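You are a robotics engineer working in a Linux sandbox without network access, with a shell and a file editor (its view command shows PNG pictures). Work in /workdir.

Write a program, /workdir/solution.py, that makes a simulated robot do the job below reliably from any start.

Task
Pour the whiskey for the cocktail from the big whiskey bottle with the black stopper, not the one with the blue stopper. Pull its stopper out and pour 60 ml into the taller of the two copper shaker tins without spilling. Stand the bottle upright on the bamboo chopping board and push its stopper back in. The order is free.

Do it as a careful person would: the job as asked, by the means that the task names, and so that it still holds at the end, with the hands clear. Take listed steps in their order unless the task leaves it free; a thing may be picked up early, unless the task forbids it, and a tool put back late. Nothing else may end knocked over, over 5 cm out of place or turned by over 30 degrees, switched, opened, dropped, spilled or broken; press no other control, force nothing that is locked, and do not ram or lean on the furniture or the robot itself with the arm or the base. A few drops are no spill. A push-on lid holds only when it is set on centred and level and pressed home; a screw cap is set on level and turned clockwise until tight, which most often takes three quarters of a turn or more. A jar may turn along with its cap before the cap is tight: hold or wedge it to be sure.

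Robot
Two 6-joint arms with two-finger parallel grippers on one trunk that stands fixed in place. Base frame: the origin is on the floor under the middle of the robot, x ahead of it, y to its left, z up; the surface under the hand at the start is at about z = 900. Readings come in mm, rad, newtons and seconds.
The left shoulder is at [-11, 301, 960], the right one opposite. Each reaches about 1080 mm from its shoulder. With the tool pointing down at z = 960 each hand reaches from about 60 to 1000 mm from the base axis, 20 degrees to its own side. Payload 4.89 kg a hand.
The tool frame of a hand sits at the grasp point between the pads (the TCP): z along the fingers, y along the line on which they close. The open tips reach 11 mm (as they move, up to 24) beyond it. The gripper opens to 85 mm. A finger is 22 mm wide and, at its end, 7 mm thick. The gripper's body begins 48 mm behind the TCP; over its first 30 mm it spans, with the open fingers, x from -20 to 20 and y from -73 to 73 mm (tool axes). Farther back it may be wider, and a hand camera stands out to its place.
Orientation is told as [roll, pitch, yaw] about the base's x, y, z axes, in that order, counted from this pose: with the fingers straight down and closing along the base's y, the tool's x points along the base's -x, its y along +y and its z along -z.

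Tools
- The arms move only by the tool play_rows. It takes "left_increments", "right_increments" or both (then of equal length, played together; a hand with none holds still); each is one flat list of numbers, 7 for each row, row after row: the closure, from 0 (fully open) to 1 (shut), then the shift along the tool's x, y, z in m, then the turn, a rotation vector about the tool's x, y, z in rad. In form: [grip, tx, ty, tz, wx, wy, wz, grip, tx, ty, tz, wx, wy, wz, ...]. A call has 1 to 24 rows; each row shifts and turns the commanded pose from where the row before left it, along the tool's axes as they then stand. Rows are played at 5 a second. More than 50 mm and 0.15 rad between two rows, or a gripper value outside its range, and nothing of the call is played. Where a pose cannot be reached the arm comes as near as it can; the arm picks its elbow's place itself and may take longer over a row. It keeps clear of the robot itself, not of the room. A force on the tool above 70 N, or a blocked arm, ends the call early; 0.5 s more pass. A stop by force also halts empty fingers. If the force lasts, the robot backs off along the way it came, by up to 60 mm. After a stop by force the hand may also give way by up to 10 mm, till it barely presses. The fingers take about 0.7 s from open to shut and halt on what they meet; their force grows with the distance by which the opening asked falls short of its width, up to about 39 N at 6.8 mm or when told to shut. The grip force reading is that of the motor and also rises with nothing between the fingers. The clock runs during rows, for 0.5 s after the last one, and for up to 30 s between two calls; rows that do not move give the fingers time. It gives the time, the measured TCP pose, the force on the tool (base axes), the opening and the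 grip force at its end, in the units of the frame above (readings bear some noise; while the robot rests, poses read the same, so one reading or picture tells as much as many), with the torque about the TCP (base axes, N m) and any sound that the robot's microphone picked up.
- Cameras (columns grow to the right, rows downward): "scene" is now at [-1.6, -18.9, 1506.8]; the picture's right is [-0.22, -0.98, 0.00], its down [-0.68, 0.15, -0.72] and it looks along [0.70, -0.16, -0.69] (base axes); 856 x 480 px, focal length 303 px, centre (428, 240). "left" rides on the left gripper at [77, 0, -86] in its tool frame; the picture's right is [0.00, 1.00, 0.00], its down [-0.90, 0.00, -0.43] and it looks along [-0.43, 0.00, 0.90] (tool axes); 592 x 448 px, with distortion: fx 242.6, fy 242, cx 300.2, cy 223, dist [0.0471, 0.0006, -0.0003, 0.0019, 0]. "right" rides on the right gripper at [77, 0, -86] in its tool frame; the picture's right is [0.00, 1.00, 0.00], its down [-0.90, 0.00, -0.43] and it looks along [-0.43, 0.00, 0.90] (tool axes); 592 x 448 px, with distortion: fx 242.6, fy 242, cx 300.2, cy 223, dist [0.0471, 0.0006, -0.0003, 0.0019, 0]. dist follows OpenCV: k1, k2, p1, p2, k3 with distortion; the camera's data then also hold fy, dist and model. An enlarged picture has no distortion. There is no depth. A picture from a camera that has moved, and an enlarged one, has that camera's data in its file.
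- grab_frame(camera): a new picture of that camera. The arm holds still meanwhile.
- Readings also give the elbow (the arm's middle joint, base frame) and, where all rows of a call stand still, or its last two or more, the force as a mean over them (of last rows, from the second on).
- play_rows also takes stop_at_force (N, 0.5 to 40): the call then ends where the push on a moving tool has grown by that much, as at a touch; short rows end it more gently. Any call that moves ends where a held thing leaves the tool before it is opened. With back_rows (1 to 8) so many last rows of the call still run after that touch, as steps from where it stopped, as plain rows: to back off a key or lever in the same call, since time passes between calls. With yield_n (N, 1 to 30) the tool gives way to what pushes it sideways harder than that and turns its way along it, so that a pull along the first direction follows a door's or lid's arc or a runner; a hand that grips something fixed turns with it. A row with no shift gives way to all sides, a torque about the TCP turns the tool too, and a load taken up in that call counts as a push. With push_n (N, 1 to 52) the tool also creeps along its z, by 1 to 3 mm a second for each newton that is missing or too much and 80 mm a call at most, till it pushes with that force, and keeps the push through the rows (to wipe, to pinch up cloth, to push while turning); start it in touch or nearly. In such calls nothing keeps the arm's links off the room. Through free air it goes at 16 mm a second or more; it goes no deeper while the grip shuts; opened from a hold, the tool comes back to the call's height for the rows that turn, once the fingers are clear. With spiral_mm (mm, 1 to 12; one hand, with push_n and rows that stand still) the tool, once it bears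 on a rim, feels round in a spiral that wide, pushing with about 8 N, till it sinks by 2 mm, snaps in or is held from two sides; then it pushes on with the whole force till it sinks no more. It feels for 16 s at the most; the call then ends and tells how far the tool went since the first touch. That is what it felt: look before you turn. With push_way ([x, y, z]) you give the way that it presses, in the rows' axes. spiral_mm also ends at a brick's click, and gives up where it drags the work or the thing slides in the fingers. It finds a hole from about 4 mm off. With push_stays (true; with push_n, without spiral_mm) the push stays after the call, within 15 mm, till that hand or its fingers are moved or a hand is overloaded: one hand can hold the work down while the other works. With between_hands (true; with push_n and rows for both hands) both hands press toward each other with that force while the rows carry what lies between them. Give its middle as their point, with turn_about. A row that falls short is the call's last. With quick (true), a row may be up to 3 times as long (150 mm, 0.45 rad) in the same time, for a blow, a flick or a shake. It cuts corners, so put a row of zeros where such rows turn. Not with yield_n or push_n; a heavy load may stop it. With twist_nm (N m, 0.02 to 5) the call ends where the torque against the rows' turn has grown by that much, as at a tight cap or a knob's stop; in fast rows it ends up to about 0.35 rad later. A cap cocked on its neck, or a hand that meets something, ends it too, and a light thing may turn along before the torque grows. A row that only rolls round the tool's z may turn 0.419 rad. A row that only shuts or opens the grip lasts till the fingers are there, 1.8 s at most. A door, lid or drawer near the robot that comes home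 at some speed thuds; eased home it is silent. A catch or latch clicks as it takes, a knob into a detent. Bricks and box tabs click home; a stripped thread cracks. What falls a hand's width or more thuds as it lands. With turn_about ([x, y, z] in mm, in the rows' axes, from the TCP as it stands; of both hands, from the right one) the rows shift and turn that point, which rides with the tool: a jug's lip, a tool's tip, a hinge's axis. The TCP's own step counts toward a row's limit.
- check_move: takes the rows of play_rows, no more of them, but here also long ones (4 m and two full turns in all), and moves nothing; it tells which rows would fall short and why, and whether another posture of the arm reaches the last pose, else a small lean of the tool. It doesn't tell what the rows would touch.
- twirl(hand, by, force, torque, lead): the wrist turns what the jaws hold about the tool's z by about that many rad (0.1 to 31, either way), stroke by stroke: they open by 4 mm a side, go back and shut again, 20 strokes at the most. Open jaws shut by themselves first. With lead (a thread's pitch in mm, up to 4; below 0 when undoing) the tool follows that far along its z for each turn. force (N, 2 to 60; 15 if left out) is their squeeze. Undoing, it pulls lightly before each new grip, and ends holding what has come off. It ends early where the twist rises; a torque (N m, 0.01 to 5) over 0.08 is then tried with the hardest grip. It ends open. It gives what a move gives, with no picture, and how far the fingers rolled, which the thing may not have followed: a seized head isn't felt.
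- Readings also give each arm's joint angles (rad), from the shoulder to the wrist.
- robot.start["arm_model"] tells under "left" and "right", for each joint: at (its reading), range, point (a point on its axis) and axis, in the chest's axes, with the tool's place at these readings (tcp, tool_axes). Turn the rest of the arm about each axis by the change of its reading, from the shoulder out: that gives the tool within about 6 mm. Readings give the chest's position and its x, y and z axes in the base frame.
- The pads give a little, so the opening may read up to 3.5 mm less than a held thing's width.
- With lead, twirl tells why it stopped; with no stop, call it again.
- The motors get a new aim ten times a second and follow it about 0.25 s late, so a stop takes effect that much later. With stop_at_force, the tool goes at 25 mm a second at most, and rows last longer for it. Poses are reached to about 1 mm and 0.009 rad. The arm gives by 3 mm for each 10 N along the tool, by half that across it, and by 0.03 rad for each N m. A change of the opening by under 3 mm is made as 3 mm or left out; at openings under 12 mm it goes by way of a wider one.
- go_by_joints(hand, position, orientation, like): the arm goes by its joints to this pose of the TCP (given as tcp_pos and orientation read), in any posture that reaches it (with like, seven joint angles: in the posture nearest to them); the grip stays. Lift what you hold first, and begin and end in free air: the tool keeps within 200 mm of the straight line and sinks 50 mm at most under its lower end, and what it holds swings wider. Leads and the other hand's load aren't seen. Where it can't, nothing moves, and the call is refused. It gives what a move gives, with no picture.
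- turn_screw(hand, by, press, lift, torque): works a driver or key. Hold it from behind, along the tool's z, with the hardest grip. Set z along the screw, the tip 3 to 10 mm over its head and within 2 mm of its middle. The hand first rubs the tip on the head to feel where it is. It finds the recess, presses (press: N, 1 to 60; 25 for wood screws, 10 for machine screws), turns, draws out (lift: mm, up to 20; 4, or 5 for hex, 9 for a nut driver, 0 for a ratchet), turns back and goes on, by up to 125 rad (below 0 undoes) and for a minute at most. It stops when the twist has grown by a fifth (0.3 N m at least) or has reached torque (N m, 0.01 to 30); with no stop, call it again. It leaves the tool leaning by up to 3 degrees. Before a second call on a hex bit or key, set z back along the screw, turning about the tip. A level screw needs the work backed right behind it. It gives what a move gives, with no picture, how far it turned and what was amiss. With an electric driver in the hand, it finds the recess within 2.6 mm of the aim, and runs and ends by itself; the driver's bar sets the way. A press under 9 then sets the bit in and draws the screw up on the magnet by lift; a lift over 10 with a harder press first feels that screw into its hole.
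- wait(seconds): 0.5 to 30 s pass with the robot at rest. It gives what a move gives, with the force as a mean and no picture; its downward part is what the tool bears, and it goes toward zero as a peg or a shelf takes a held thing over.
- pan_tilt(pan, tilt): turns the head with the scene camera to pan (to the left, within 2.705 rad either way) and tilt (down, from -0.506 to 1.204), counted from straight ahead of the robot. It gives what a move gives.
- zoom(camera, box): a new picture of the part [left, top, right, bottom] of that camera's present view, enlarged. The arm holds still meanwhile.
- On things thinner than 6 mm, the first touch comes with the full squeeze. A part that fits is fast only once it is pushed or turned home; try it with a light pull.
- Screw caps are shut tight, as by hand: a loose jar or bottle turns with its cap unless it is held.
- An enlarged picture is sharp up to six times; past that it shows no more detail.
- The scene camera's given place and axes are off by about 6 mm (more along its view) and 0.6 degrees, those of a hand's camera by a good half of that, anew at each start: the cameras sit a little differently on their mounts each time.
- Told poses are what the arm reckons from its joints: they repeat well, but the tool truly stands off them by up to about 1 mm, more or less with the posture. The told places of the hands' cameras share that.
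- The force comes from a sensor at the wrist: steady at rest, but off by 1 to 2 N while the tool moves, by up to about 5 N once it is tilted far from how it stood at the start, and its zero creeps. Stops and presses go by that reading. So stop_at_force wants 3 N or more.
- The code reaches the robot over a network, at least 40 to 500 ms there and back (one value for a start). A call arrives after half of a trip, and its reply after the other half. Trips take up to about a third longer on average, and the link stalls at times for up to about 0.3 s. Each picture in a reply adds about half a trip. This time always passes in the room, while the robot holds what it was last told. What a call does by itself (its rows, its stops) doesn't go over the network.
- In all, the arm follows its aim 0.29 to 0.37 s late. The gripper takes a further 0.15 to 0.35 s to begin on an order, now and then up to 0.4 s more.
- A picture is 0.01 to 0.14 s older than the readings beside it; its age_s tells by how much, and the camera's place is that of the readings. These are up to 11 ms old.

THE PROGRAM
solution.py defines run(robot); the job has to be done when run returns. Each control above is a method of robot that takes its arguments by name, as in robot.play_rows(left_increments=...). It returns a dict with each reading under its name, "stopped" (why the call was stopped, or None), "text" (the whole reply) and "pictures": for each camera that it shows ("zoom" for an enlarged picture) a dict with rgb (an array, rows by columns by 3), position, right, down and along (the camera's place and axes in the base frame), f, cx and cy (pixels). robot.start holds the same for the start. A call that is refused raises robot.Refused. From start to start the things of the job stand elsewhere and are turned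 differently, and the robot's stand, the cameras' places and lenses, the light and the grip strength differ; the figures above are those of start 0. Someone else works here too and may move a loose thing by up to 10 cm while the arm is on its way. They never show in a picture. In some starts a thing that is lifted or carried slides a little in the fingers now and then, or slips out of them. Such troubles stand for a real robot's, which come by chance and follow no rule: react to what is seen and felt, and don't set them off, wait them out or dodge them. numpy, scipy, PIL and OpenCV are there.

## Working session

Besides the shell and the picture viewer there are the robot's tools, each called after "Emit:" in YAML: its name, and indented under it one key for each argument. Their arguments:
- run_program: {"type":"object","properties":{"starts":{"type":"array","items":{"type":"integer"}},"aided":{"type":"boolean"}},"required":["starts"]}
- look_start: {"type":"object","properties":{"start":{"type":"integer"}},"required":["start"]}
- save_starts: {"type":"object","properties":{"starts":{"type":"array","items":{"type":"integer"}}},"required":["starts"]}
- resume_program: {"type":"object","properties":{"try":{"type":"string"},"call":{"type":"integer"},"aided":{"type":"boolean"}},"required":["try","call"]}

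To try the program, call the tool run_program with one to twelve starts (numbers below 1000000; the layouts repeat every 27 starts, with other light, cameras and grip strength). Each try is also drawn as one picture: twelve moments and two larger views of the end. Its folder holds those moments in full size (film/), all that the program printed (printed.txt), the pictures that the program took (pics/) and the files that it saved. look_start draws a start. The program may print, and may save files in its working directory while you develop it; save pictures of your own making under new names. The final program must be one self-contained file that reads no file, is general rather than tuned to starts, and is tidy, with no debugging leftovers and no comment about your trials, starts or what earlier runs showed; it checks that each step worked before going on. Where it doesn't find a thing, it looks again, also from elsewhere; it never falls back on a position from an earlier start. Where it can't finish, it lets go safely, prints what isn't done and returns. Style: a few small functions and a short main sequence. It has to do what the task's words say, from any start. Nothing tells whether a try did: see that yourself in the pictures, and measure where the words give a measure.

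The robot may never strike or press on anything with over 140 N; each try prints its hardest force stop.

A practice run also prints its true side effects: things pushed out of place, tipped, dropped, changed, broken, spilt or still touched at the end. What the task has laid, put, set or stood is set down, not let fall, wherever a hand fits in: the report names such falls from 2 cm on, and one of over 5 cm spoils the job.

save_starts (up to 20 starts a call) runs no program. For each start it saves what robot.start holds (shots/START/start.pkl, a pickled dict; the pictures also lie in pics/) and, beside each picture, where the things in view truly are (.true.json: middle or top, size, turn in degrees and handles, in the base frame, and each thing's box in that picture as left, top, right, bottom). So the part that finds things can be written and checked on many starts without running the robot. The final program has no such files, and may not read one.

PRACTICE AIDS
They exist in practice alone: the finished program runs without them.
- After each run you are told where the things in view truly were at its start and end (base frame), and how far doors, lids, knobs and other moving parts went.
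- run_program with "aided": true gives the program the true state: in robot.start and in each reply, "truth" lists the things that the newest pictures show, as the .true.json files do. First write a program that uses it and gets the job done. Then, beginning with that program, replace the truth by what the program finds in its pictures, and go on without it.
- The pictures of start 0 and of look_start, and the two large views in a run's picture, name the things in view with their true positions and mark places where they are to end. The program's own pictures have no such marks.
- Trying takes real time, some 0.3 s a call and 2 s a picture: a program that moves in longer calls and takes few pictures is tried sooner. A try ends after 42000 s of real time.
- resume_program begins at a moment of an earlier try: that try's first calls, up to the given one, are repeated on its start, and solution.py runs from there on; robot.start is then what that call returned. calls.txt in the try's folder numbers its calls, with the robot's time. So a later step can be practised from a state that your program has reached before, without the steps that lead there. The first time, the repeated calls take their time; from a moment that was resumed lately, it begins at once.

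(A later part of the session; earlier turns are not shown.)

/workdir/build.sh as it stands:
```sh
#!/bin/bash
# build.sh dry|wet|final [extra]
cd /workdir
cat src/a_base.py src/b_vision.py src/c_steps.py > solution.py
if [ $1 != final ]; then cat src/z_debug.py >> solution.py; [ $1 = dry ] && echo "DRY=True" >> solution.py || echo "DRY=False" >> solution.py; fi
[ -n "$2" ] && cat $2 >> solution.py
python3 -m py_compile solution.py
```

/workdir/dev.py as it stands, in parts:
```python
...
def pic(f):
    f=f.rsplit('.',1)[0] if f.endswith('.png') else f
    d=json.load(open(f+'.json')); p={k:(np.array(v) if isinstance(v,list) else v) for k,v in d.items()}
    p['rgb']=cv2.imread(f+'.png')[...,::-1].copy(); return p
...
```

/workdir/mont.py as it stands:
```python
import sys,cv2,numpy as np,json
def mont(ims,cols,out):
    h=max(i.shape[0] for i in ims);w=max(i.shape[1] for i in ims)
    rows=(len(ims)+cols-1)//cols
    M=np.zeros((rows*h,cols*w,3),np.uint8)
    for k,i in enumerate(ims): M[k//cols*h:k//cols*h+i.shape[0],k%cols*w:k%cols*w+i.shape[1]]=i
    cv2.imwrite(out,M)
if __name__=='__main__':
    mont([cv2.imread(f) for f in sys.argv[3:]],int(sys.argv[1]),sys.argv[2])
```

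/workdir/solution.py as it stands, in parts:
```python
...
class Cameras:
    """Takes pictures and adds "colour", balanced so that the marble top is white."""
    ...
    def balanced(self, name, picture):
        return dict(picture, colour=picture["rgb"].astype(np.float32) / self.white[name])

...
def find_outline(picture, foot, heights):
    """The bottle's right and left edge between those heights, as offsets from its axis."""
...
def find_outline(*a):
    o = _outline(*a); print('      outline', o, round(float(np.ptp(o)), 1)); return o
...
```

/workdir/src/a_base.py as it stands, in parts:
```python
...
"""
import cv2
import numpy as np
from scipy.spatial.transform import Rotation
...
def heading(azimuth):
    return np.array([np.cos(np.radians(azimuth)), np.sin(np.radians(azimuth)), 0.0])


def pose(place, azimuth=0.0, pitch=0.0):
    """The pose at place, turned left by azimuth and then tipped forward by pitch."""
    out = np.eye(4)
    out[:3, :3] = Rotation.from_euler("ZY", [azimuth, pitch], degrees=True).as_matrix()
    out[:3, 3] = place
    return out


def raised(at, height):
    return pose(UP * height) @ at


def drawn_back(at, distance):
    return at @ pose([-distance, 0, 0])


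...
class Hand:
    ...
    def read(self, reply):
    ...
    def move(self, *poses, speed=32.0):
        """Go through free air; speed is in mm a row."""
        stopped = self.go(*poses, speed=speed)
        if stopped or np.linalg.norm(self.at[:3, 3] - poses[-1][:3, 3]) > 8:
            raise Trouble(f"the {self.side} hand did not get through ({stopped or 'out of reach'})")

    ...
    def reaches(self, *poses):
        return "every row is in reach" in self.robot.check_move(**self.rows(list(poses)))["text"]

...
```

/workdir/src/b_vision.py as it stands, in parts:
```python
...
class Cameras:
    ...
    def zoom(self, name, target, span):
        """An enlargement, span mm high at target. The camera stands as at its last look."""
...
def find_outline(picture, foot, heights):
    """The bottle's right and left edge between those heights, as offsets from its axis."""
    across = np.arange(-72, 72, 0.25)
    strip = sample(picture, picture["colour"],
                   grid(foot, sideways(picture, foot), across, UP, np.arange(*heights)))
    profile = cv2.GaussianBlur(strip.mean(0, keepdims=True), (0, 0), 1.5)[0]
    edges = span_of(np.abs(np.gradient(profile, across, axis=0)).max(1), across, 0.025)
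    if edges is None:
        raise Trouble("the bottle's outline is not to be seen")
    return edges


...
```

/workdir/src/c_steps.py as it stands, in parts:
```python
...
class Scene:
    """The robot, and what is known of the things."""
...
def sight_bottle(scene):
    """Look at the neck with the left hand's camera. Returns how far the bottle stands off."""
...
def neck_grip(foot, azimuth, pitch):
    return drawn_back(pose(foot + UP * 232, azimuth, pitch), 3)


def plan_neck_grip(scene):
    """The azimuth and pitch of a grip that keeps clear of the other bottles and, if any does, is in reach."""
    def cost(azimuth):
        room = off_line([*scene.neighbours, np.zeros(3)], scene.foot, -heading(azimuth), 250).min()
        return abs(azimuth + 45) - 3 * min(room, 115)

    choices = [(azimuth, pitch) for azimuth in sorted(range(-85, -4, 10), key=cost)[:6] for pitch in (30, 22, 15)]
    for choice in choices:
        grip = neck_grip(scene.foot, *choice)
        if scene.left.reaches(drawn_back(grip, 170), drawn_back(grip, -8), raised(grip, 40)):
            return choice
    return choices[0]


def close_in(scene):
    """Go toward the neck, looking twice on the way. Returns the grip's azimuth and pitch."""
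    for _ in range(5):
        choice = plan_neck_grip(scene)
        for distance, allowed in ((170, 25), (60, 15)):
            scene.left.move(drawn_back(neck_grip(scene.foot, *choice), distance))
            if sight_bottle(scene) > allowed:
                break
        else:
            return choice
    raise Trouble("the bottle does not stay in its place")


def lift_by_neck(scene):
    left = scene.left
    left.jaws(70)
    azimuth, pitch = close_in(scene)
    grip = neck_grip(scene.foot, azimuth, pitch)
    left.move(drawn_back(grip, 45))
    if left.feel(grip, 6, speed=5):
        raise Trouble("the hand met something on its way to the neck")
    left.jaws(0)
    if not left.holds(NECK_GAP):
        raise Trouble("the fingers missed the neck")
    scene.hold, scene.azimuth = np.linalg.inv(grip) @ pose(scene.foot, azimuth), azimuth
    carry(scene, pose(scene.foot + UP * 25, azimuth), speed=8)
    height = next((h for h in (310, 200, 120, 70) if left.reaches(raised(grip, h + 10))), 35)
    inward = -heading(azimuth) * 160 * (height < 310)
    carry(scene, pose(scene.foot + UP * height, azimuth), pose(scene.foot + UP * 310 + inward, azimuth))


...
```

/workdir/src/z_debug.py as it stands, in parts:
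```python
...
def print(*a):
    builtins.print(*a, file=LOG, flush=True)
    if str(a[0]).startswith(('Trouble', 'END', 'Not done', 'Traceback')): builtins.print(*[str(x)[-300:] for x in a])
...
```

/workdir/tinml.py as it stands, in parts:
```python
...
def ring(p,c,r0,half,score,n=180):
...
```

```bash
cd /workdir && grep -vE "outline \[|view_error|tin_stays" runs/019_start41/log.txt | cut -c1-200 | sed -n 20,95p
```

```text
   #51 t=114.9 play_rows {} right [491.9, 2.2, 1239.7] F [1.1, 0.0, -0.5] gap 34.7 {'heard': 'pop'}
draw_stopper #1-52 t=119.7 
   #54 t=121.5 in left [ 8.9  0.7 33.2] tilt 0 yaw -45.0 gap 57.3
   #54 t=121.5 in right [18.4 -0.1 -1.2] tilt 2 yaw 8.0 gap 34.3
   #60 t=133.6 in left [13.9 -0.2 16.6] tilt 0 yaw -45.0 gap 56.9
   #64 t=141.1 in left [15.6 -0.3 13.6] tilt 0 yaw -90.0 gap 56.9
read_ullage #61-71 t=149.9 ('ullage', 103.92, 'ml', 0.0, 'hold', array([14.1,  2. , 10.8]), 'true', array([15.6, -0. , 13.6]))
find_lean #77-77 t=161.3 ('lean', -5.2, 'believed', 68.04, 'true', ([409.0, -114.0, 1078.0], -90.0, 62))
find_lean #82-82 t=167.7 ('lean', 0.1, 'believed', 67.83, 'true', ([410.0, -113.0, 1077.0], -90.0, 67))
tip #83 start 82.21 beyond 4.34 poured 0.0
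   after tip:
find_lean #85-85 t=176.3 ('lean', -2.8, 'believed', 68.16, 'true', ([411.0, -113.0, 1075.0], -90.0, 65))
   #89 t=187.6 in left [17.5  0.9 14.2] tilt 8 yaw -90.0 gap 56.9
Trouble: the bottle's outline is not to be seen
   shut left 56.9 [ -2.4   0.5 -10. ]
   #97 t=207.4 play_rows {'stop_at_force': 5} left [479.3, 11.7, 1227.0] F [-1.6, 0.8, -9.2] gap 56.9 {}
   #98 t=213.5 play_rows {'stop_at_force': 5} left [479.9, 12.1, 1108.2] F [-1.4, 1.2, -9.7] gap 56.9 {}
   #99 t=216.3 play_rows {'stop_at_force': 5} left [480.0, 11.0, 1073.3] F [-1.0, 0.9, -9.6] gap 56.9 {}
   #100 t=220.9 play_rows {'stop_at_force': 5} left [480.6, 11.3, 1047.6] F [-0.4, 0.9, -6.5] gap 56.9 {'stopped': 'stopped in row 18 touch'}
set_down #94-104 t=230.1 
sight_bottle #105-107 t=233.9 (32.2, 'err', array([ 2.9, -5.2]), ([510.0, -17.0, 1047.0], -45.0, 0))
Trouble: the bottle has been moved
survey #110-115 t=250.9 ('err', array([30., -3.]), [array([ 700., -260.,  900.]), array([ 515., -194.,  900.])])
plan_neck_grip #116-117 t=254.7 (-45, 30)
sight_bottle #118-120 t=259.4 (30.1, 'err', array([ 5.9, -4.5]), ([510.0, -17.0, 1047.0], -45.0, 0))
plan_neck_grip #120-121 t=259.4 (-45, 30)
sight_bottle #122-124 t=263.4 (1.5, 'err', array([ 7.1, -5.3]), ([510.0, -17.0, 1047.0], -45.0, 0))
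sight_bottle #125-127 t=267.5 (3.9, 'err', array([ 4.3, -2.6]), ([510.0, -17.0, 1047.0], -45.0, 0))
   #129 t=274.6 play_rows {'stop_at_force': 6} left [512.6, -17.1, 1150.9] F [-0.5, 0.8, 1.2] gap 70.6 {}
   shut left 29.6 [-1.8  0.2  1.5]
   #135 t=286.2 in left [ 49.5   0.3 -91.2] tilt 0 yaw -45.0 gap 29.6
   #137 t=289.8 in left [ 51.4   0.3 -89.9] tilt 0 yaw -20.0 gap 29.6
   #141 t=299.1 in left [ 52.   -0.4 -92.5] tilt 0 yaw -104.0 gap 29.6
measure_turn #133-141 t=299.1 (0.0, 'true', 0.0)
choose_place #141-146 t=301.8 (array([470.,  -3., 918.]), -55, -55.0)
   #149 t=317.4 play_rows {'stop_at_force': 5} left [468.8, -0.0, 1181.6] F [-1.4, 0.4, -9.8] gap 29.6 {}
   #150 t=322.1 play_rows {'stop_at_force': 5} left [469.0, 0.0, 1153.8] F [-1.0, -0.6, -7.3] gap 29.6 {'stopped': 'stopped in row 19 touch'}
set_down #146-154 t=331.5 
sight_bottle #155-157 t=335.1 (1.2, 'err', array([ 2.2, -4.9]), ([467.0, 1.0, 1047.0], -55.0, 0))
sight_bottle #158-160 t=340.2 (3.4, 'err', array([ 4.9, -2.9]), ([467.0, 1.0, 1047.0], -55.0, 0))
locate_bottle #154-160 t=340.2 ('err', array([ 1.4, -1. ]))
   #162 t=348.8 play_rows {'stop_at_force': 5} left [456.1, 17.6, 1022.1] F [-2.2, 1.1, 0.7] gap 85.0 {}
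   shut left 56.9 [-3.8  0.5  1.2]
   #165 t=353.5 in left [10.2  0.5 31.2] tilt 0 yaw -55.0 gap 56.9
read_ullage #172-177 t=374.7 ('ullage', 104.48, 'ml', 2.6, 'hold', array([ 9.6,  0.6, 27.4]), 'true', array([ 9.9,  0.6, 31. ]))
find_lean #183-183 t=386.1 ('lean', 0.2, 'believed', 68.27, 'true', ([413.0, -114.0, 1076.0], -91.0, 68))
tip #184 start 82.32 beyond 4.21 poured 2.6
   after tip:
find_lean #186-186 t=394.3 ('lean', 0.1, 'believed', 68.58, 'true', ([412.0, -113.0, 1076.0], -90.0, 68))
read_ullage #187-192 t=407.4 ('ullage', 110.57, 'ml', 31.3, 'hold', array([ 9.6,  1. , 27.4]), 'true', array([10.5,  0. , 30.9]))
   #197 t=418.7 in left [15.7  0.3 30.3] tilt 67 yaw -91.0 gap 56.9
find_lean #198-198 t=418.7 ('lean', -0.4, 'believed', 68.09, 'true', ([412.0, -114.0, 1071.0], -91.0, 67))
tip #199 start 83.74 beyond 3.96 poured 31.3
   after tip:
find_lean #201-201 t=427.3 ('lean', 0.2, 'believed', 68.44, 'true', ([411.0, -113.0, 1072.0], -91.0, 68))
   #205 t=438.1 in left [18.5  0.7 29.2] tilt 1 yaw -91.0 gap 56.9
read_ullage #202-212 t=446.8 ('ullage', 116.63, 'ml', 59.7, 'hold', array([17.9,  1.1, 25.6]), 'true', array([18.5, -0.1, 28.3]))
   #215 t=459.3 play_rows {'stop_at_force': 5} left [453.9, 21.6, 1057.8] F [-1.1, 0.8, -8.8] gap 56.9 {}
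   #216 t=463.1 play_rows {'stop_at_force': 5} left [453.7, 21.8, 1037.2] F [-2.1, 0.5, -6.4] gap 56.9 {'stopped': 'stopped in row 14 touch'}
set_down #212-220 t=471.8 
sight_bottle #221-223 t=475.8 (2.3, 'err', array([ 1.9, -4.9]), ([468.0, 3.0, 1047.0], -56.0, 0))
sight_bottle #224-226 t=480.9 (3.6, 'err', array([ 5.3, -3.8]), ([468.0, 3.0, 1047.0], -56.0, 0))
locate_bottle #220-226 t=480.9 ('err', array([ 2.5, -0.6]))
   #228 t=489.4 play_rows {'stop_at_force': 5} left [458.3, 19.9, 1022.1] F [-1.7, 0.6, 1.0] gap 85.0 {}
   shut left 57.3 [-4.1  0.8  1.3]
   #231 t=494.1 in left [10.1 -0.1 30.9] tilt 0 yaw -55.0 gap 57.3
measure_cork #229-233 t=500.4 ('tip', array([35.,  0., -1.]), 'middle', array([18.5,  0. , -1.6]), 'tilt', -2.0, 'true', (array([17.9, -0.1, -2. ]), 20))
   #236 t=512.7 play_rows {'stop_at_force': 5} right [471.8, 1.2, 1196.2] F [0.3, 0.7, 1.1] gap 34.3 {'stopped': 'stopped in row 23 touch'}
   shut right 0.0 [ 1.  -0.3  0.2]
   #241 t=525.2 play_rows {'stop_at_force': 5} right [471.1, 1.5, 1217.6] F [1.0, 0.0, 0.4] gap 0.0 {'stopped': 'stopped in row 17 touch'}
   #242 t=528.4 play_rows {'push_n': 50} right [470.1, 1.3, 1215.5] F [-1.2, -1.9, 48.8] gap 0.0 {'heard': 'snap'}
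   #248 t=542.2 in right [205.4 472.2  -2. ] tilt 0 yaw -48.0 gap 0.0
sight_bottle #247-249 t=542.2 (5.1, 'err', array([ 5.1, -4.2]), ([469.0, 3.0, 1047.0], -55.0, 0))
push_stopper #220-249 t=542.2 snap
   #251 t=547.2 in right [ 30.6 246.3 -21. ] tilt 0 yaw -48.0 gap 0.0
END poured 59.7 heard snap ([469.0, 3.0, 1176.0], 0)
```

```bash
cd /workdir && grep -vE "outline \[|tin_stays" runs/019_start43/log.txt | cut -c1-200 | sed -n 18,70p; python3 tinml.py 'runs/019_*'
```

```text
   #54 t=92.4 play_rows {'stop_at_force': 6} right [489.7, 69.4, 1194.0] F [0.3, 1.1, 1.2] gap 85.3 {}
   shut right 34.8 [0.9 0.9 1.4]
   #56 t=99.2 play_rows {} right [489.9, 69.2, 1238.8] F [1.0, 0.0, -0.4] gap 34.8 {'heard': 'pop'}
draw_stopper #1-57 t=104.0 
   #59 t=105.5 in left [11.1  1.5 33.1] tilt 0 yaw -30.0 gap 57.2
   #59 t=105.5 in right [17.2  0.2  1.3] tilt 2 yaw 2.0 gap 34.8
   #65 t=114.7 in left [ 31.8   0.5 -35.6] tilt 1 yaw -30.0 gap 56.7
Trouble: the bottle has slid far in the fingers
   shut left 56.7 [ -2.2  -3.2 -10.9]
   #71 t=127.0 play_rows {'stop_at_force': 5} left [471.5, 80.2, 1105.2] F [-2.5, -3.0, -10.1] gap 57.2 {}
   #72 t=128.7 play_rows {'stop_at_force': 5} left [471.0, 80.2, 1094.6] F [-2.5, -2.9, -8.4] gap 57.2 {'stopped': 'stopped in row 5  touch'}
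set_down #68-76 t=136.6 
sight_bottle #77-79 t=139.8 (6.3, 'err', array([ 1.1, -3.9]), ([484.0, 74.0, 1047.0], -30.0, 0))
sight_bottle #80-82 t=143.7 (8.4, 'err', array([ 9.4, -4.8]), ([484.0, 74.0, 1047.0], -30.0, 0))
locate_bottle #76-82 t=143.7 ('err', array([6.3, 4.6]))
   #84 t=150.9 play_rows {'stop_at_force': 5} left [471.6, 88.9, 1022.0] F [-2.3, -2.5, 0.3] gap 84.8 {}
   shut left 57.5 [-4.8 -4.3  2.3]
   #87 t=155.0 in left [11.1  1.1 30.1] tilt 2 yaw -30.0 gap 57.5
view_error #99-99 t=171.3 [-0.1 -5.4  3. ]
view_error #104-104 t=176.0 [-0.1 -5.4  3.4]
read_ullage #94-104 t=176.0 ('ullage', 116.34, 'ml', 0.0, 'hold', array([11.1,  1.2, 31.6]), 'true', array([11.7,  0.3, 29.9]))
   #106 t=180.4 in left [15.8 -0.4 23.9] tilt 51 yaw -91.0 gap 56.7
find_lean #110-110 t=185.6 ('lean', -0.0, 'believed', 68.0, 'true', ([454.0, -130.0, 1072.0], -93.0, 68))
tip #111 start 84.58 beyond 4.34 poured 0.0
   after tip:
find_lean #113-113 t=192.5 ('lean', -0.1, 'believed', 68.17, 'true', ([454.0, -128.0, 1072.0], -93.0, 69))
   #117 t=202.2 in left [19.6  0.2 22. ] tilt 4 yaw -91.0 gap 56.7
view_error #119-119 t=203.8 [-0.1 -5.8  3. ]
view_error #124-124 t=208.3 [-0.1 -5.7  3.1]
read_ullage #114-124 t=208.3 ('ullage', 124.85, 'ml', 40.0, 'hold', array([19.2,  0.8, 24.4]), 'true', array([20. , -0.2, 22.5]))
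   #126 t=212.8 in left [23.1 -0.1 19.8] tilt 50 yaw -91.0 gap 56.7
find_lean #130-130 t=217.9 ('lean', -0.6, 'believed', 67.96, 'true', ([454.0, -132.0, 1074.0], -93.0, 68))
tip #131 start 85.6 beyond 3.11 poured 40.0
   after tip:
find_lean #133-133 t=224.7 ('lean', 0.1, 'believed', 68.16, 'true', ([455.0, -130.0, 1073.0], -93.0, 69))
view_error #139-139 t=235.5 [-0.1 -6.   3.1]
read_ullage #134-139 t=235.5 ('ullage', 129.29, 'ml', 60.9, 'hold', array([22.6,  0.6, 21.3]), 'true', array([23.2, -0.4, 19.2]))
   #143 t=248.3 play_rows {'stop_at_force': 5} left [464.1, 93.3, 1065.3] F [-2.0, -2.4, -9.4] gap 56.7 {}
   #144 t=251.5 play_rows {'stop_at_force': 5} left [463.2, 92.9, 1048.8] F [-1.7, -2.8, -8.0] gap 56.7 {'stopped': 'stopped in row 12 touch'}
set_down #139-148 t=259.0 
sight_bottle #149-151 t=262.5 (8.8, 'err', array([ 0.6, -3.7]), ([481.0, 81.0, 1047.0], -31.0, 0))
sight_bottle #152-154 t=266.3 (7.6, 'err', array([ 8.2, -4.3]), ([481.0, 81.0, 1047.0], -31.0, 0))
locate_bottle #148-154 t=266.3 ('err', array([5.1, 4.1]))
   #156 t=273.4 play_rows {'stop_at_force': 5} left [468.5, 96.0, 1022.3] F [-2.3, -2.8, 0.3] gap 85.3 {}
   shut left 57.5 [-4.3 -5.2  2.3]
   #159 t=277.5 in left [10.6  1.1 30.2] tilt 2 yaw -30.0 gap 57.5
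measure_cork #157-161 t=282.9 ('tip', array([35. ,  0. ,  1.1]), 'middle', array([18.5,  0. ,  1.3]), 'tilt', 0.5, 'true', (array([17.7, -0. ,  1.1]), 19))
   #164 t=292.5 play_rows {'stop_at_force': 5} right [483.9, 85.8, 1209.9] F [-0.4, 0.6, 1.1] gap 34.3 {'stopped': 'stopped in row 13 touch'}
   #165 t=298.4 play_rows {'push_n': 25, 'spiral_mm': 7} right [483.6, 87.0, 1193.4] F [1.0, 0.6, 1.8] gap 34.3 {'stopped': 'stopped in row 3 (right hand): it sank and bears again, or is held from two
sight_bottle #171-173 t=312.7 (8.4, 'err', array([ 9. , -4.6]), ([484.0, 85.0, 1047.0], -30.0, 0))
push_stopper #148-173 t=312.7 snap
END poured 60.9 heard snap ([484.0, 85.0, 1176.0], 0)
runs/019_start41 tin 62.7 R 45.77 r 18.62 res 0.06 0.01 ['59.7']
runs/019_start42 tin 47.7 R 45.80 r 18.12 res 0.06 0.07 ['58.4']
runs/019_start43 tin 62.3 R 45.67 r 18.62 res 0.06 0.02 ['60.9']
runs/019_start44 tin 347.1 R 49.57 r 17.98 res 0.32 0.29 ['0.0']
runs/019_start45 tin 64.5 R 45.34 r 18.56 res 0.04 0.02 ['58.1']
runs/019_start46 tin 61.4 R 45.69 r 18.53 res 0.07 0.03 ['61.9']
runs/019_start47 tin 60.1 R 44.20 r 18.13 res 0.05 0.02 ['59.4']
runs/019_start48 tin 60.8 R 45.68 r 18.55 res 0.09 0.02 ['59.1']
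runs/019_start49 tin 67.3 R 46.09 r 18.88 res 0.06 0.02 ['63.5']
runs/019_start50 tin 68.1 R 44.30 r 18.45 res 0.06 0.03 ['62.5']
```

```bash
cd /workdir && python3 - <<'E'
from dev import *
ims=[]
for s in (42,46,49,50):
    z=sorted(glob.glob(f'runs/019_start{s}/pics/*zoom.png'))[-1]; ims.append(cv2.imread(z))
mont(ims,2,'/tmp/m.png')
E
for s in 42 45 46 47 48 49 50; do echo == $s; grep -E "^tip|read_ullage|find_lean" runs/019_start$s/log.txt | cut -c1-95; done; grep -n "zoom" runs/019_start41/calls.txt | sed -n 10,22p; ls runs/019_start41/pics | grep zoom.png | tr '\n' ' '
```

```text
== 42
read_ullage #61-66 t=112.7 ('ullage', 104.79, 'ml', 0.0, 'hold', array([ 7.1,  0.9, 33.5]), 'tr
find_lean #72-72 t=121.1 ('lean', 0.3, 'believed', 67.85, 'true', ([425.0, 3.0, 1078.0], 91.0, 
tip #73 start 82.37 beyond 4.34 poured 0.0
find_lean #75-75 t=127.2 ('lean', 0.1, 'believed', 68.15, 'true', ([424.0, 4.0, 1077.0], 91.0, 
read_ullage #76-81 t=136.9 ('ullage', 112.2, 'ml', 34.8, 'hold', array([ 6.7,  1.3, 33.7]), 'tr
find_lean #87-87 t=145.3 ('lean', 0.5, 'believed', 67.66, 'true', ([425.0, 3.0, 1077.0], 91.0, 
tip #88 start 83.63 beyond 3.62 poured 34.8
find_lean #90-90 t=151.3 ('lean', 0.1, 'believed', 68.04, 'true', ([425.0, 4.0, 1077.0], 91.0, 
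read_ullage #91-96 t=160.8 ('ullage', 117.22, 'ml', 58.4, 'hold', array([ 6.9,  1.1, 33.7]), 't
== 45
read_ullage #82-87 t=129.7 ('ullage', 115.62, 'ml', 0.0, 'hold', array([ 8.7,  1.9, 34.8]), 'tr
find_lean #93-93 t=139.4 ('lean', -0.2, 'believed', 67.71, 'true', ([363.0, -49.0, 1076.0], 89.
tip #94 start 84.44 beyond 4.34 poured 0.0
find_lean #96-96 t=146.3 ('lean', 0.1, 'believed', 67.91, 'true', ([363.0, -48.0, 1076.0], 88.0
read_ullage #97-102 t=157.0 ('ullage', 123.79, 'ml', 38.4, 'hold', array([ 8.6,  1.5, 35.3]), '
find_lean #108-108 t=166.5 ('lean', -0.3, 'believed', 67.85, 'true', ([364.0, -48.0, 1076.0], 8
tip #109 start 85.53 beyond 3.27 poured 38.4
find_lean #111-111 t=173.3 ('lean', -0.1, 'believed', 67.95, 'true', ([363.0, -47.0, 1076.0], 8
read_ullage #112-117 t=184.3 ('ullage', 127.99, 'ml', 58.1, 'hold', array([ 8.6,  1.5, 34.9]), 
== 46
read_ullage #61-66 t=118.8 ('ullage', 94.09, 'ml', 0.0, 'hold', array([11.7,  1.1, 31.8]), 'tru
find_lean #72-72 t=127.8 ('lean', -0.2, 'believed', 68.02, 'true', ([437.0, -91.0, 1077.0], 89.
tip #73 start 80.34 beyond 4.34 poured 0.0
find_lean #75-75 t=134.4 ('lean', -0.0, 'believed', 68.22, 'true', ([436.0, -90.0, 1077.0], 89.
read_ullage #76-81 t=144.9 ('ullage', 100.66, 'ml', 30.9, 'hold', array([11.5,  0.8, 31.9]), 't
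find_lean #87-87 t=153.9 ('lean', -0.3, 'believed', 67.81, 'true', ([437.0, -92.0, 1078.0], 89.
tip #88 start 81.77 beyond 3.99 poured 30.9
find_lean #90-90 t=160.3 ('lean', 0.2, 'believed', 67.97, 'true', ([436.0, -92.0, 1078.0], 89.0
read_ullage #91-96 t=170.8 ('ullage', 107.26, 'ml', 61.9, 'hold', array([11.4,  0.2, 32. ]), 't
== 47
read_ullage #61-66 t=129.9 ('ullage', 84.87, 'ml', 0.0, 'hold', array([10.4,  0.4, 32.3]), 'tru
find_lean #72-72 t=139.5 ('lean', -0.1, 'believed', 67.93, 'true', ([448.0, -26.0, 1078.0], 90.
tip #73 start 78.58 beyond 4.34 poured 0.0
find_lean #75-75 t=146.7 ('lean', -0.0, 'believed', 68.41, 'true', ([447.0, -25.0, 1077.0], 90.
read_ullage #76-81 t=157.8 ('ullage', 92.14, 'ml', 34.1, 'hold', array([10.2,  0.3, 32.7]), 'tr
find_lean #87-87 t=167.3 ('lean', -0.1, 'believed', 67.98, 'true', ([448.0, -26.0, 1077.0], 91.
tip #88 start 79.86 beyond 3.69 poured 34.1
find_lean #90-90 t=174.3 ('lean', -0.0, 'believed', 68.16, 'true', ([447.0, -24.0, 1077.0], 90.
read_ullage #91-96 t=185.3 ('ullage', 97.5, 'ml', 59.4, 'hold', array([10.3,  0.4, 32.7]), 'tru
== 48
read_ullage #65-75 t=124.4 ('ullage', 119.04, 'ml', 0.0, 'hold', array([10.1,  1.2, 19.4]), 'tr
find_lean #81-81 t=133.6 ('lean', -1.0, 'believed', 67.8, 'true', ([454.0, -32.0, 1070.0], -90.
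tip #82 start 85.09 beyond 4.34 poured 0.0
find_lean #84-84 t=140.1 ('lean', -0.1, 'believed', 68.23, 'true', ([453.0, -30.0, 1069.0], -90
read_ullage #85-90 t=150.4 ('ullage', 126.21, 'ml', 33.7, 'hold', array([14.1,  1. , 16.1]), 't
find_lean #96-96 t=159.3 ('lean', -3.2, 'believed', 67.95, 'true', ([453.0, -35.0, 1070.0], -89
find_lean #101-101 t=163.0 ('lean', 0.1, 'believed', 67.73, 'true', ([453.0, -33.0, 1069.0], -8
tip #102 start 86.39 beyond 3.73 poured 33.7
find_lean #104-104 t=169.3 ('lean', -0.0, 'believed', 67.83, 'true', ([453.0, -33.0, 1069.0], -
read_ullage #105-115 t=183.5 ('ullage', 131.6, 'ml', 59.1, 'hold', array([22.5,  0.6,  8.6]), '
== 49
read_ullage #61-71 t=126.3 ('ullage', 104.75, 'ml', 0.0, 'hold', array([14.6, -0.5, 37.6]), 'tr
find_lean #77-77 t=135.3 ('lean', -0.0, 'believed', 68.21, 'true', ([454.0, -49.0, 1075.0], -89
tip #78 start 82.37 beyond 4.34 poured 0.0
find_lean #80-80 t=141.8 ('lean', -0.1, 'believed', 68.27, 'true', ([455.0, -48.0, 1075.0], -90
read_ullage #81-91 t=156.8 ('ullage', 113.1, 'ml', 39.2, 'hold', array([22.1, -1.4, 35. ]), 'tr
find_lean #97-97 t=165.8 ('lean', -0.4, 'believed', 67.97, 'true', ([456.0, -51.0, 1078.0], -89
tip #98 start 83.42 beyond 3.19 poured 39.2
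find_lean #100-100 t=172.4 ('lean', -0.0, 'believed', 68.42, 'true', ([456.0, -51.0, 1079.0], -
read_ullage #101-111 t=187.3 ('ullage', 118.25, 'ml', 63.5, 'hold', array([30.6, -1.7, 25.6]), 
== 50
read_ullage #64-74 t=150.2 ('ullage', 82.95, 'ml', 0.0, 'hold', array([12.7,  0.6, 23.6]), 'tru
find_lean #80-80 t=161.0 ('lean', -0.2, 'believed', 68.26, 'true', ([424.0, -122.0, 1074.0], -9
tip #81 start 78.21 beyond 4.34 poured 0.0
find_lean #83-83 t=169.0 ('lean', -0.0, 'believed', 68.34, 'true', ([424.0, -122.0, 1074.0], -9
read_ullage #84-89 t=181.1 ('ullage', 91.1, 'ml', 38.3, 'hold', array([16.6, -0.1, 21.4]), 'tru
find_lean #95-95 t=191.7 ('lean', -0.4, 'believed', 67.97, 'true', ([425.0, -123.0, 1074.0], -9
tip #96 start 79.31 beyond 3.28 poured 38.3
find_lean #98-98 t=199.5 ('lean', -0.0, 'believed', 68.2, 'true', ([425.0, -122.0, 1074.0], -91
read_ullage #99-109 t=217.4 ('ullage', 96.24, 'ml', 62.5, 'hold', array([24.2, -0.8, 16.4]), 't
66:66 143.9 s zoom
71:71 150.4 s zoom
77:77 162.6 s zoom
82:82 169.1 s zoom
85:85 176.8 s zoom
91:91 190.3 s zoom
107:107 235.4 s zoom
115:115 252.2 s zoom
120:120 260.7 s zoom
124:124 264.8 s zoom
127:127 268.8 s zoom
137:137 290.3 s zoom
139:139 294.6 s zoom
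006_zoom.png 012_zoom.png 015_zoom.png 029_zoom.png 032_zoom.png 034_zoom.png 053_zoom.png 057_zoom.png 080_zoom.png 085_zoom.png 090_zoom.png 097_zoom.png 102_zoom.png 105_zoom.png 112_zoom.png 131_zoom.png 140_zoom.png 145_zoom.png 149_zoom.png 153_zoom.png 164_zoom.png 166_zoom.png 168_zoom.png 186_zoom.png 190_zoom.png 203_zoom.png 208_zoom.png 214_zoom.png 217_zoom.png 223_zoom.png 229_zoom.png 232_zoom.png 238_zoom.png 243_zoom.png 255_zoom.png 258_zoom.png 266_zoom.png 283_zoom.png 286_zoom.png 
```

View /tmp/m.png

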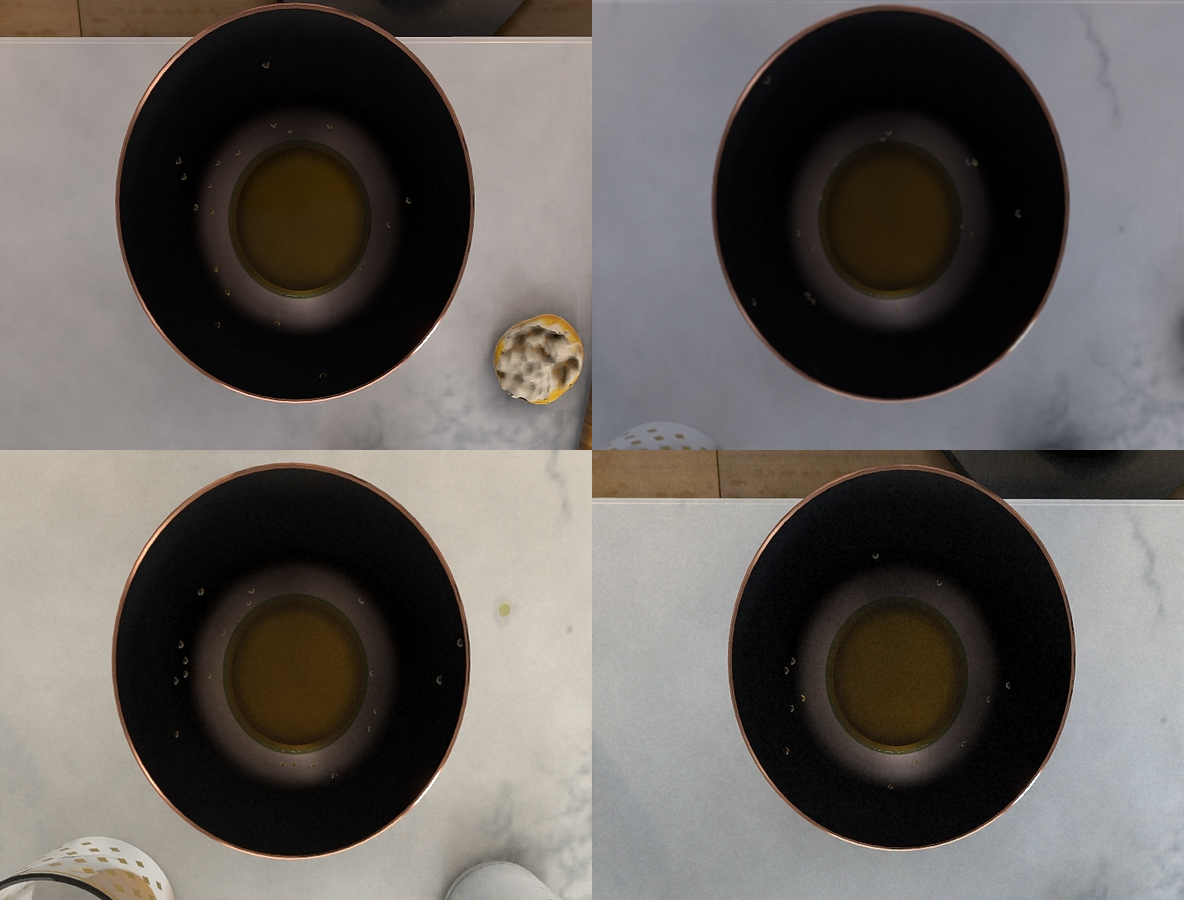

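```bash
cd /workdir && cat > /tmp/t.py <<'E'
import sys; sys.path.insert(0,'/workdir')
from tinml import *
for s in (42,46,49,50):
    z=sorted(glob.glob(f'runs/019_start{s}/pics/*zoom.png'))[-1]
    p=pic(z); u=np.array([p['rgb'].shape[1]/2-p['cx'],p['rgb'].shape[0]/2-p['cy']])/p['f']; ray=p['along']+u[0]*p['right']+u[1]*p['down']
    c=(p['position']+ray*(1076-p['position'][2])/ray[2])[:2]
    c,R,e1=ring(p,c,45,7,lambda S:S.sum(-1)); c,R,e1=ring(p,c,R,1,lambda S:S.sum(-1))
    res=[ring(p,c+[a,b],18.6,1.2,lambda S:S[...,2]/(S.sum(-1)+10)) for a in (-1.5,0,1.5,3,4.5) for b in (-1.5,0,1.5,3)]
    print(s,R,sorted((round(e,3),round(r,2),tuple((cc-c).round(1))) for cc,r,e in res)[:3])
E
python3 /tmp/t.py | sed 's/np.float64//g'; python3 mont.py 2 /tmp/m.png runs/019_start41/pics/090_zoom.png runs/019_start41/pics/112_zoom.png
```

```text
42 45.80377796027149 [((0.019), (18.5), ((-0.3), (0.6))), ((0.021), (18.49), ((-0.3), (0.7))), ((0.065), (18.12), ((-0.8), (0.6)))]
46 45.68637804337114 [((0.03), (18.51), ((0.2), (-0.6))), ((0.03), (18.52), ((0.1), (-0.7))), ((0.032), (18.53), ((0.1), (-0.7)))]
49 46.09345875300538 [((0.017), (18.92), ((-0.7), (0.6))), ((0.017), (18.92), ((-0.7), (0.6))), ((0.017), (18.93), ((-0.7), (0.6)))]
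50 44.300282953151935 [((0.028), (18.45), ((0.5), (-1.8))), ((0.028), (18.45), ((0.5), (-1.8))), ((0.029), (18.45), ((0.5), (-1.8)))]
```

View /tmp/m.png

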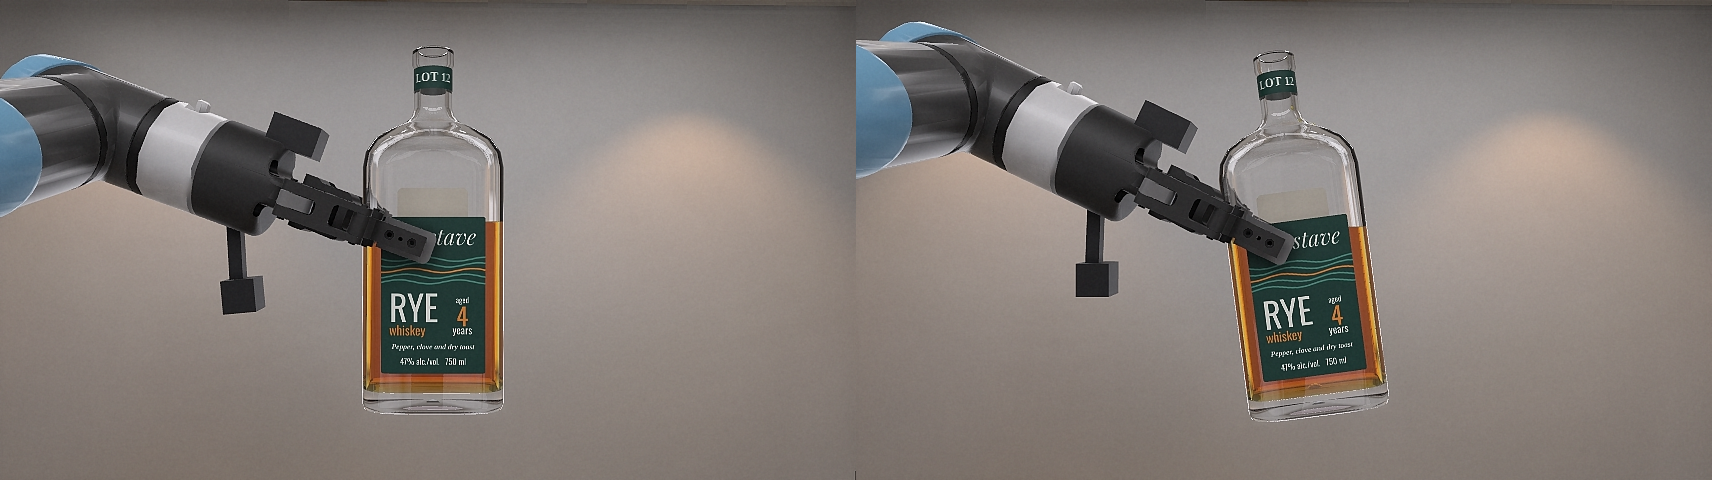

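```bash
cd /workdir && sed -i 's/across = np.arange(-72, 72, 0.25)/across = np.arange(-88, 88, 0.25)/' src/b_vision.py && cat > /tmp/extra.py <<'E'

def run(robot):
    s = Scene(robot); s.left.move(pose([400, 330, 1330], 0, 90))
    foot = np.array([940., -155, 900])
    s.left.move(drawn_back(neck_grip(foot, -45, 30), 170))
    for az in (-55, -45, -35, -25, -15):
        row = []
        for pitch in (30, 22, 15, 8):
            best = -1
            for spare in (0, 10, 20, 30, 40, 55, 70):
                g = neck_grip(foot + heading(-26) * spare, az, pitch)
                if not s.left.reaches(drawn_back(g, 170), g, raised(g, 40)): break
                best = spare
            row.append(best)
        builtins.print(az, row)
E
./build.sh dry /tmp/extra.py
```

```text
(no output)
```

Emit:
run_program:
  starts: [44]
  aided: true

```text
start 44: the program ran to its end; ended at 10 s after 50 calls; force stops 0; side effects: none; picture: runs/020_start44/film.png
truly, at the start (base frame, mm): rye whiskey bottle middle [939.0, -155.0, 1029.0], turned 131.0 degrees; large copper shaker tin middle [490.0, -234.0, 988.0], turned 159.0 degrees; chopping board top [578.0, 142.0, 918.0], turned 88.0 degrees; bitters cap middle [620.0, -146.0, 1062.0], turned 112.0 degrees; half-lifted orange peel middle [618.0, 163.0, 968.0], turned 90.0 degrees; part-peeled orange middle [591.0, 187.0, 955.0], turned 90.0 degrees; bitters bottle middle [620.0, -146.0, 984.0], turned 112.0 degrees; torn orange end middle [532.0, -67.0, 917.0], turned 90.0 degrees
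truly, at the end (base frame, mm): rye whiskey bottle middle [939.0, -155.0, 1029.0], turned 131.0 degrees; large copper shaker tin middle [490.0, -234.0, 988.0], turned 159.0 degrees; chopping board top [578.0, 142.0, 918.0], turned 88.0 degrees; cork stopper middle [939.0, -155.0, 1158.0], turned 131.0 degrees; cork stopper middle [804.0, -209.0, 1158.0], turned 142.0 degrees; wheat whiskey bottle middle [804.0, -209.0, 1029.0], turned 142.0 degrees; bitters cap middle [620.0, -146.0, 1062.0], turned 112.0 degrees; bitters bottle middle [620.0, -146.0, 984.0], turned 112.0 degrees; half-lifted orange peel middle [618.0, 163.0, 968.0], turned 90.0 degrees; orange peel middle [651.0, 151.0, 923.0]; torn orange end middle [532.0, -67.0, 917.0], turned 90.0 degrees; part-peeled orange middle [591.0, 187.0, 955.0], turned 90.0 degrees; bamboo chopping board middle [578.0, 142.0, 909.0], turned 88.0 degrees
truly, parts that move: syrup pump slides from 0 (shut) to 13 (open) mm: -0 at the start, -0 to -0 on the way, -0 at the end
-55 [-1, 0, 0, 0]
-45 [-1, 10, 10, 10]
-35 [0, 10, 20, 20]
-25 [0, 10, 10, 10]
-15 [-1, 0, 0, 0]
```

```bash
cd /workdir && python3 - <<'E'
p='src/c_steps.py'; s=open(p).read()
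old=s[s.index("    choices = [(azimuth, pitch) for azimuth in sorted"):s.index("def close_in")]
new='''    azimuths = sorted(range(-85, -4, 10), key=cost)[:6]
    for spare, azimuth, pitch in product((16, 0), azimuths, (30, 22, 15)):
        grip = neck_grip(scene.foot + heading(azimuth) * spare, azimuth, pitch)
        if scene.left.reaches(drawn_back(grip, 170), grip, raised(grip, 40)):
            return azimuth, pitch
    return azimuths[0], 15


'''
s=s.replace(old,new)
s=s.replace("for distance, allowed in ((170, 25), (60, 15)):","for distance in (170, 60):").replace("if sight_bottle(scene) > allowed:","if sight_bottle(scene) > 13:")
s=s.replace("if left.reaches(raised(grip, h + 10))), 35)","if left.reaches(raised(grip, h + 10))), 25)")
open(p,'w').write(s)
p='src/a_base.py'; s=open(p).read()
s=s.replace('import cv2\n','from itertools import product\n\nimport cv2\n')
open(p,'w').write(s)
E
./build.sh final && cat > /tmp/t.py <<'E'
import sys; sys.path.insert(0,'/workdir')
from dev import *
import solution as S, types
src=open('/tmp/old_sol.py').read().split('# ======== development')[0]
O=types.ModuleType('O'); exec(src,O.__dict__)
def cams(d):
    class R: pass
    r=R(); r.start={'pictures':{n:pic(f'{d}/pics/000_{n}.png') for n in ('scene','left','right')}}
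    return S.Cameras(r)
n=0
for d in sorted(glob.glob('runs/01[89]_*')):
    C=cams(d); k=0
    for f in sorted(glob.glob(d+'/pics/*zoom.png')):
        p=pic(f)
        if p['position'][2]<1450 or p['position'][0]>100: continue
        u=np.array([p['rgb'].shape[1]/2-p['cx'],p['rgb'].shape[0]/2-p['cy']])/p['f']; ray=p['along']+u[0]*p['right']+u[1]*p['down']
        t=p['position']+ray*(440-p['position'][0])/ray[0]
        if abs(t[1])>15: continue
        if abs(t[2]-1565)<15: foot,h=S.SHOW_AT,(25,60)
        elif abs(t[2]-1435)<15: foot,h=S.SHOW_AT-S.UP*125,(60,130)
        else: continue
        p=C.balanced('scene',p); r=[]
        for M in (O,S):
            try: r.append(M.find_outline(p,foot,h))
            except M.Trouble: r.append(None)
        n+=1
        if r[0] is None or r[1] is None or abs(r[0]-r[1]).max()>.2: print(f,h,r)
print(n)
E
python3 /tmp/t.py
```

```text
runs/019_start41/pics/112_zoom.png (25, 60) [None, array([-74.03,  35.04])]
134
```

```bash
cd /workdir && ./build.sh dry
```

```text
(no output)
```

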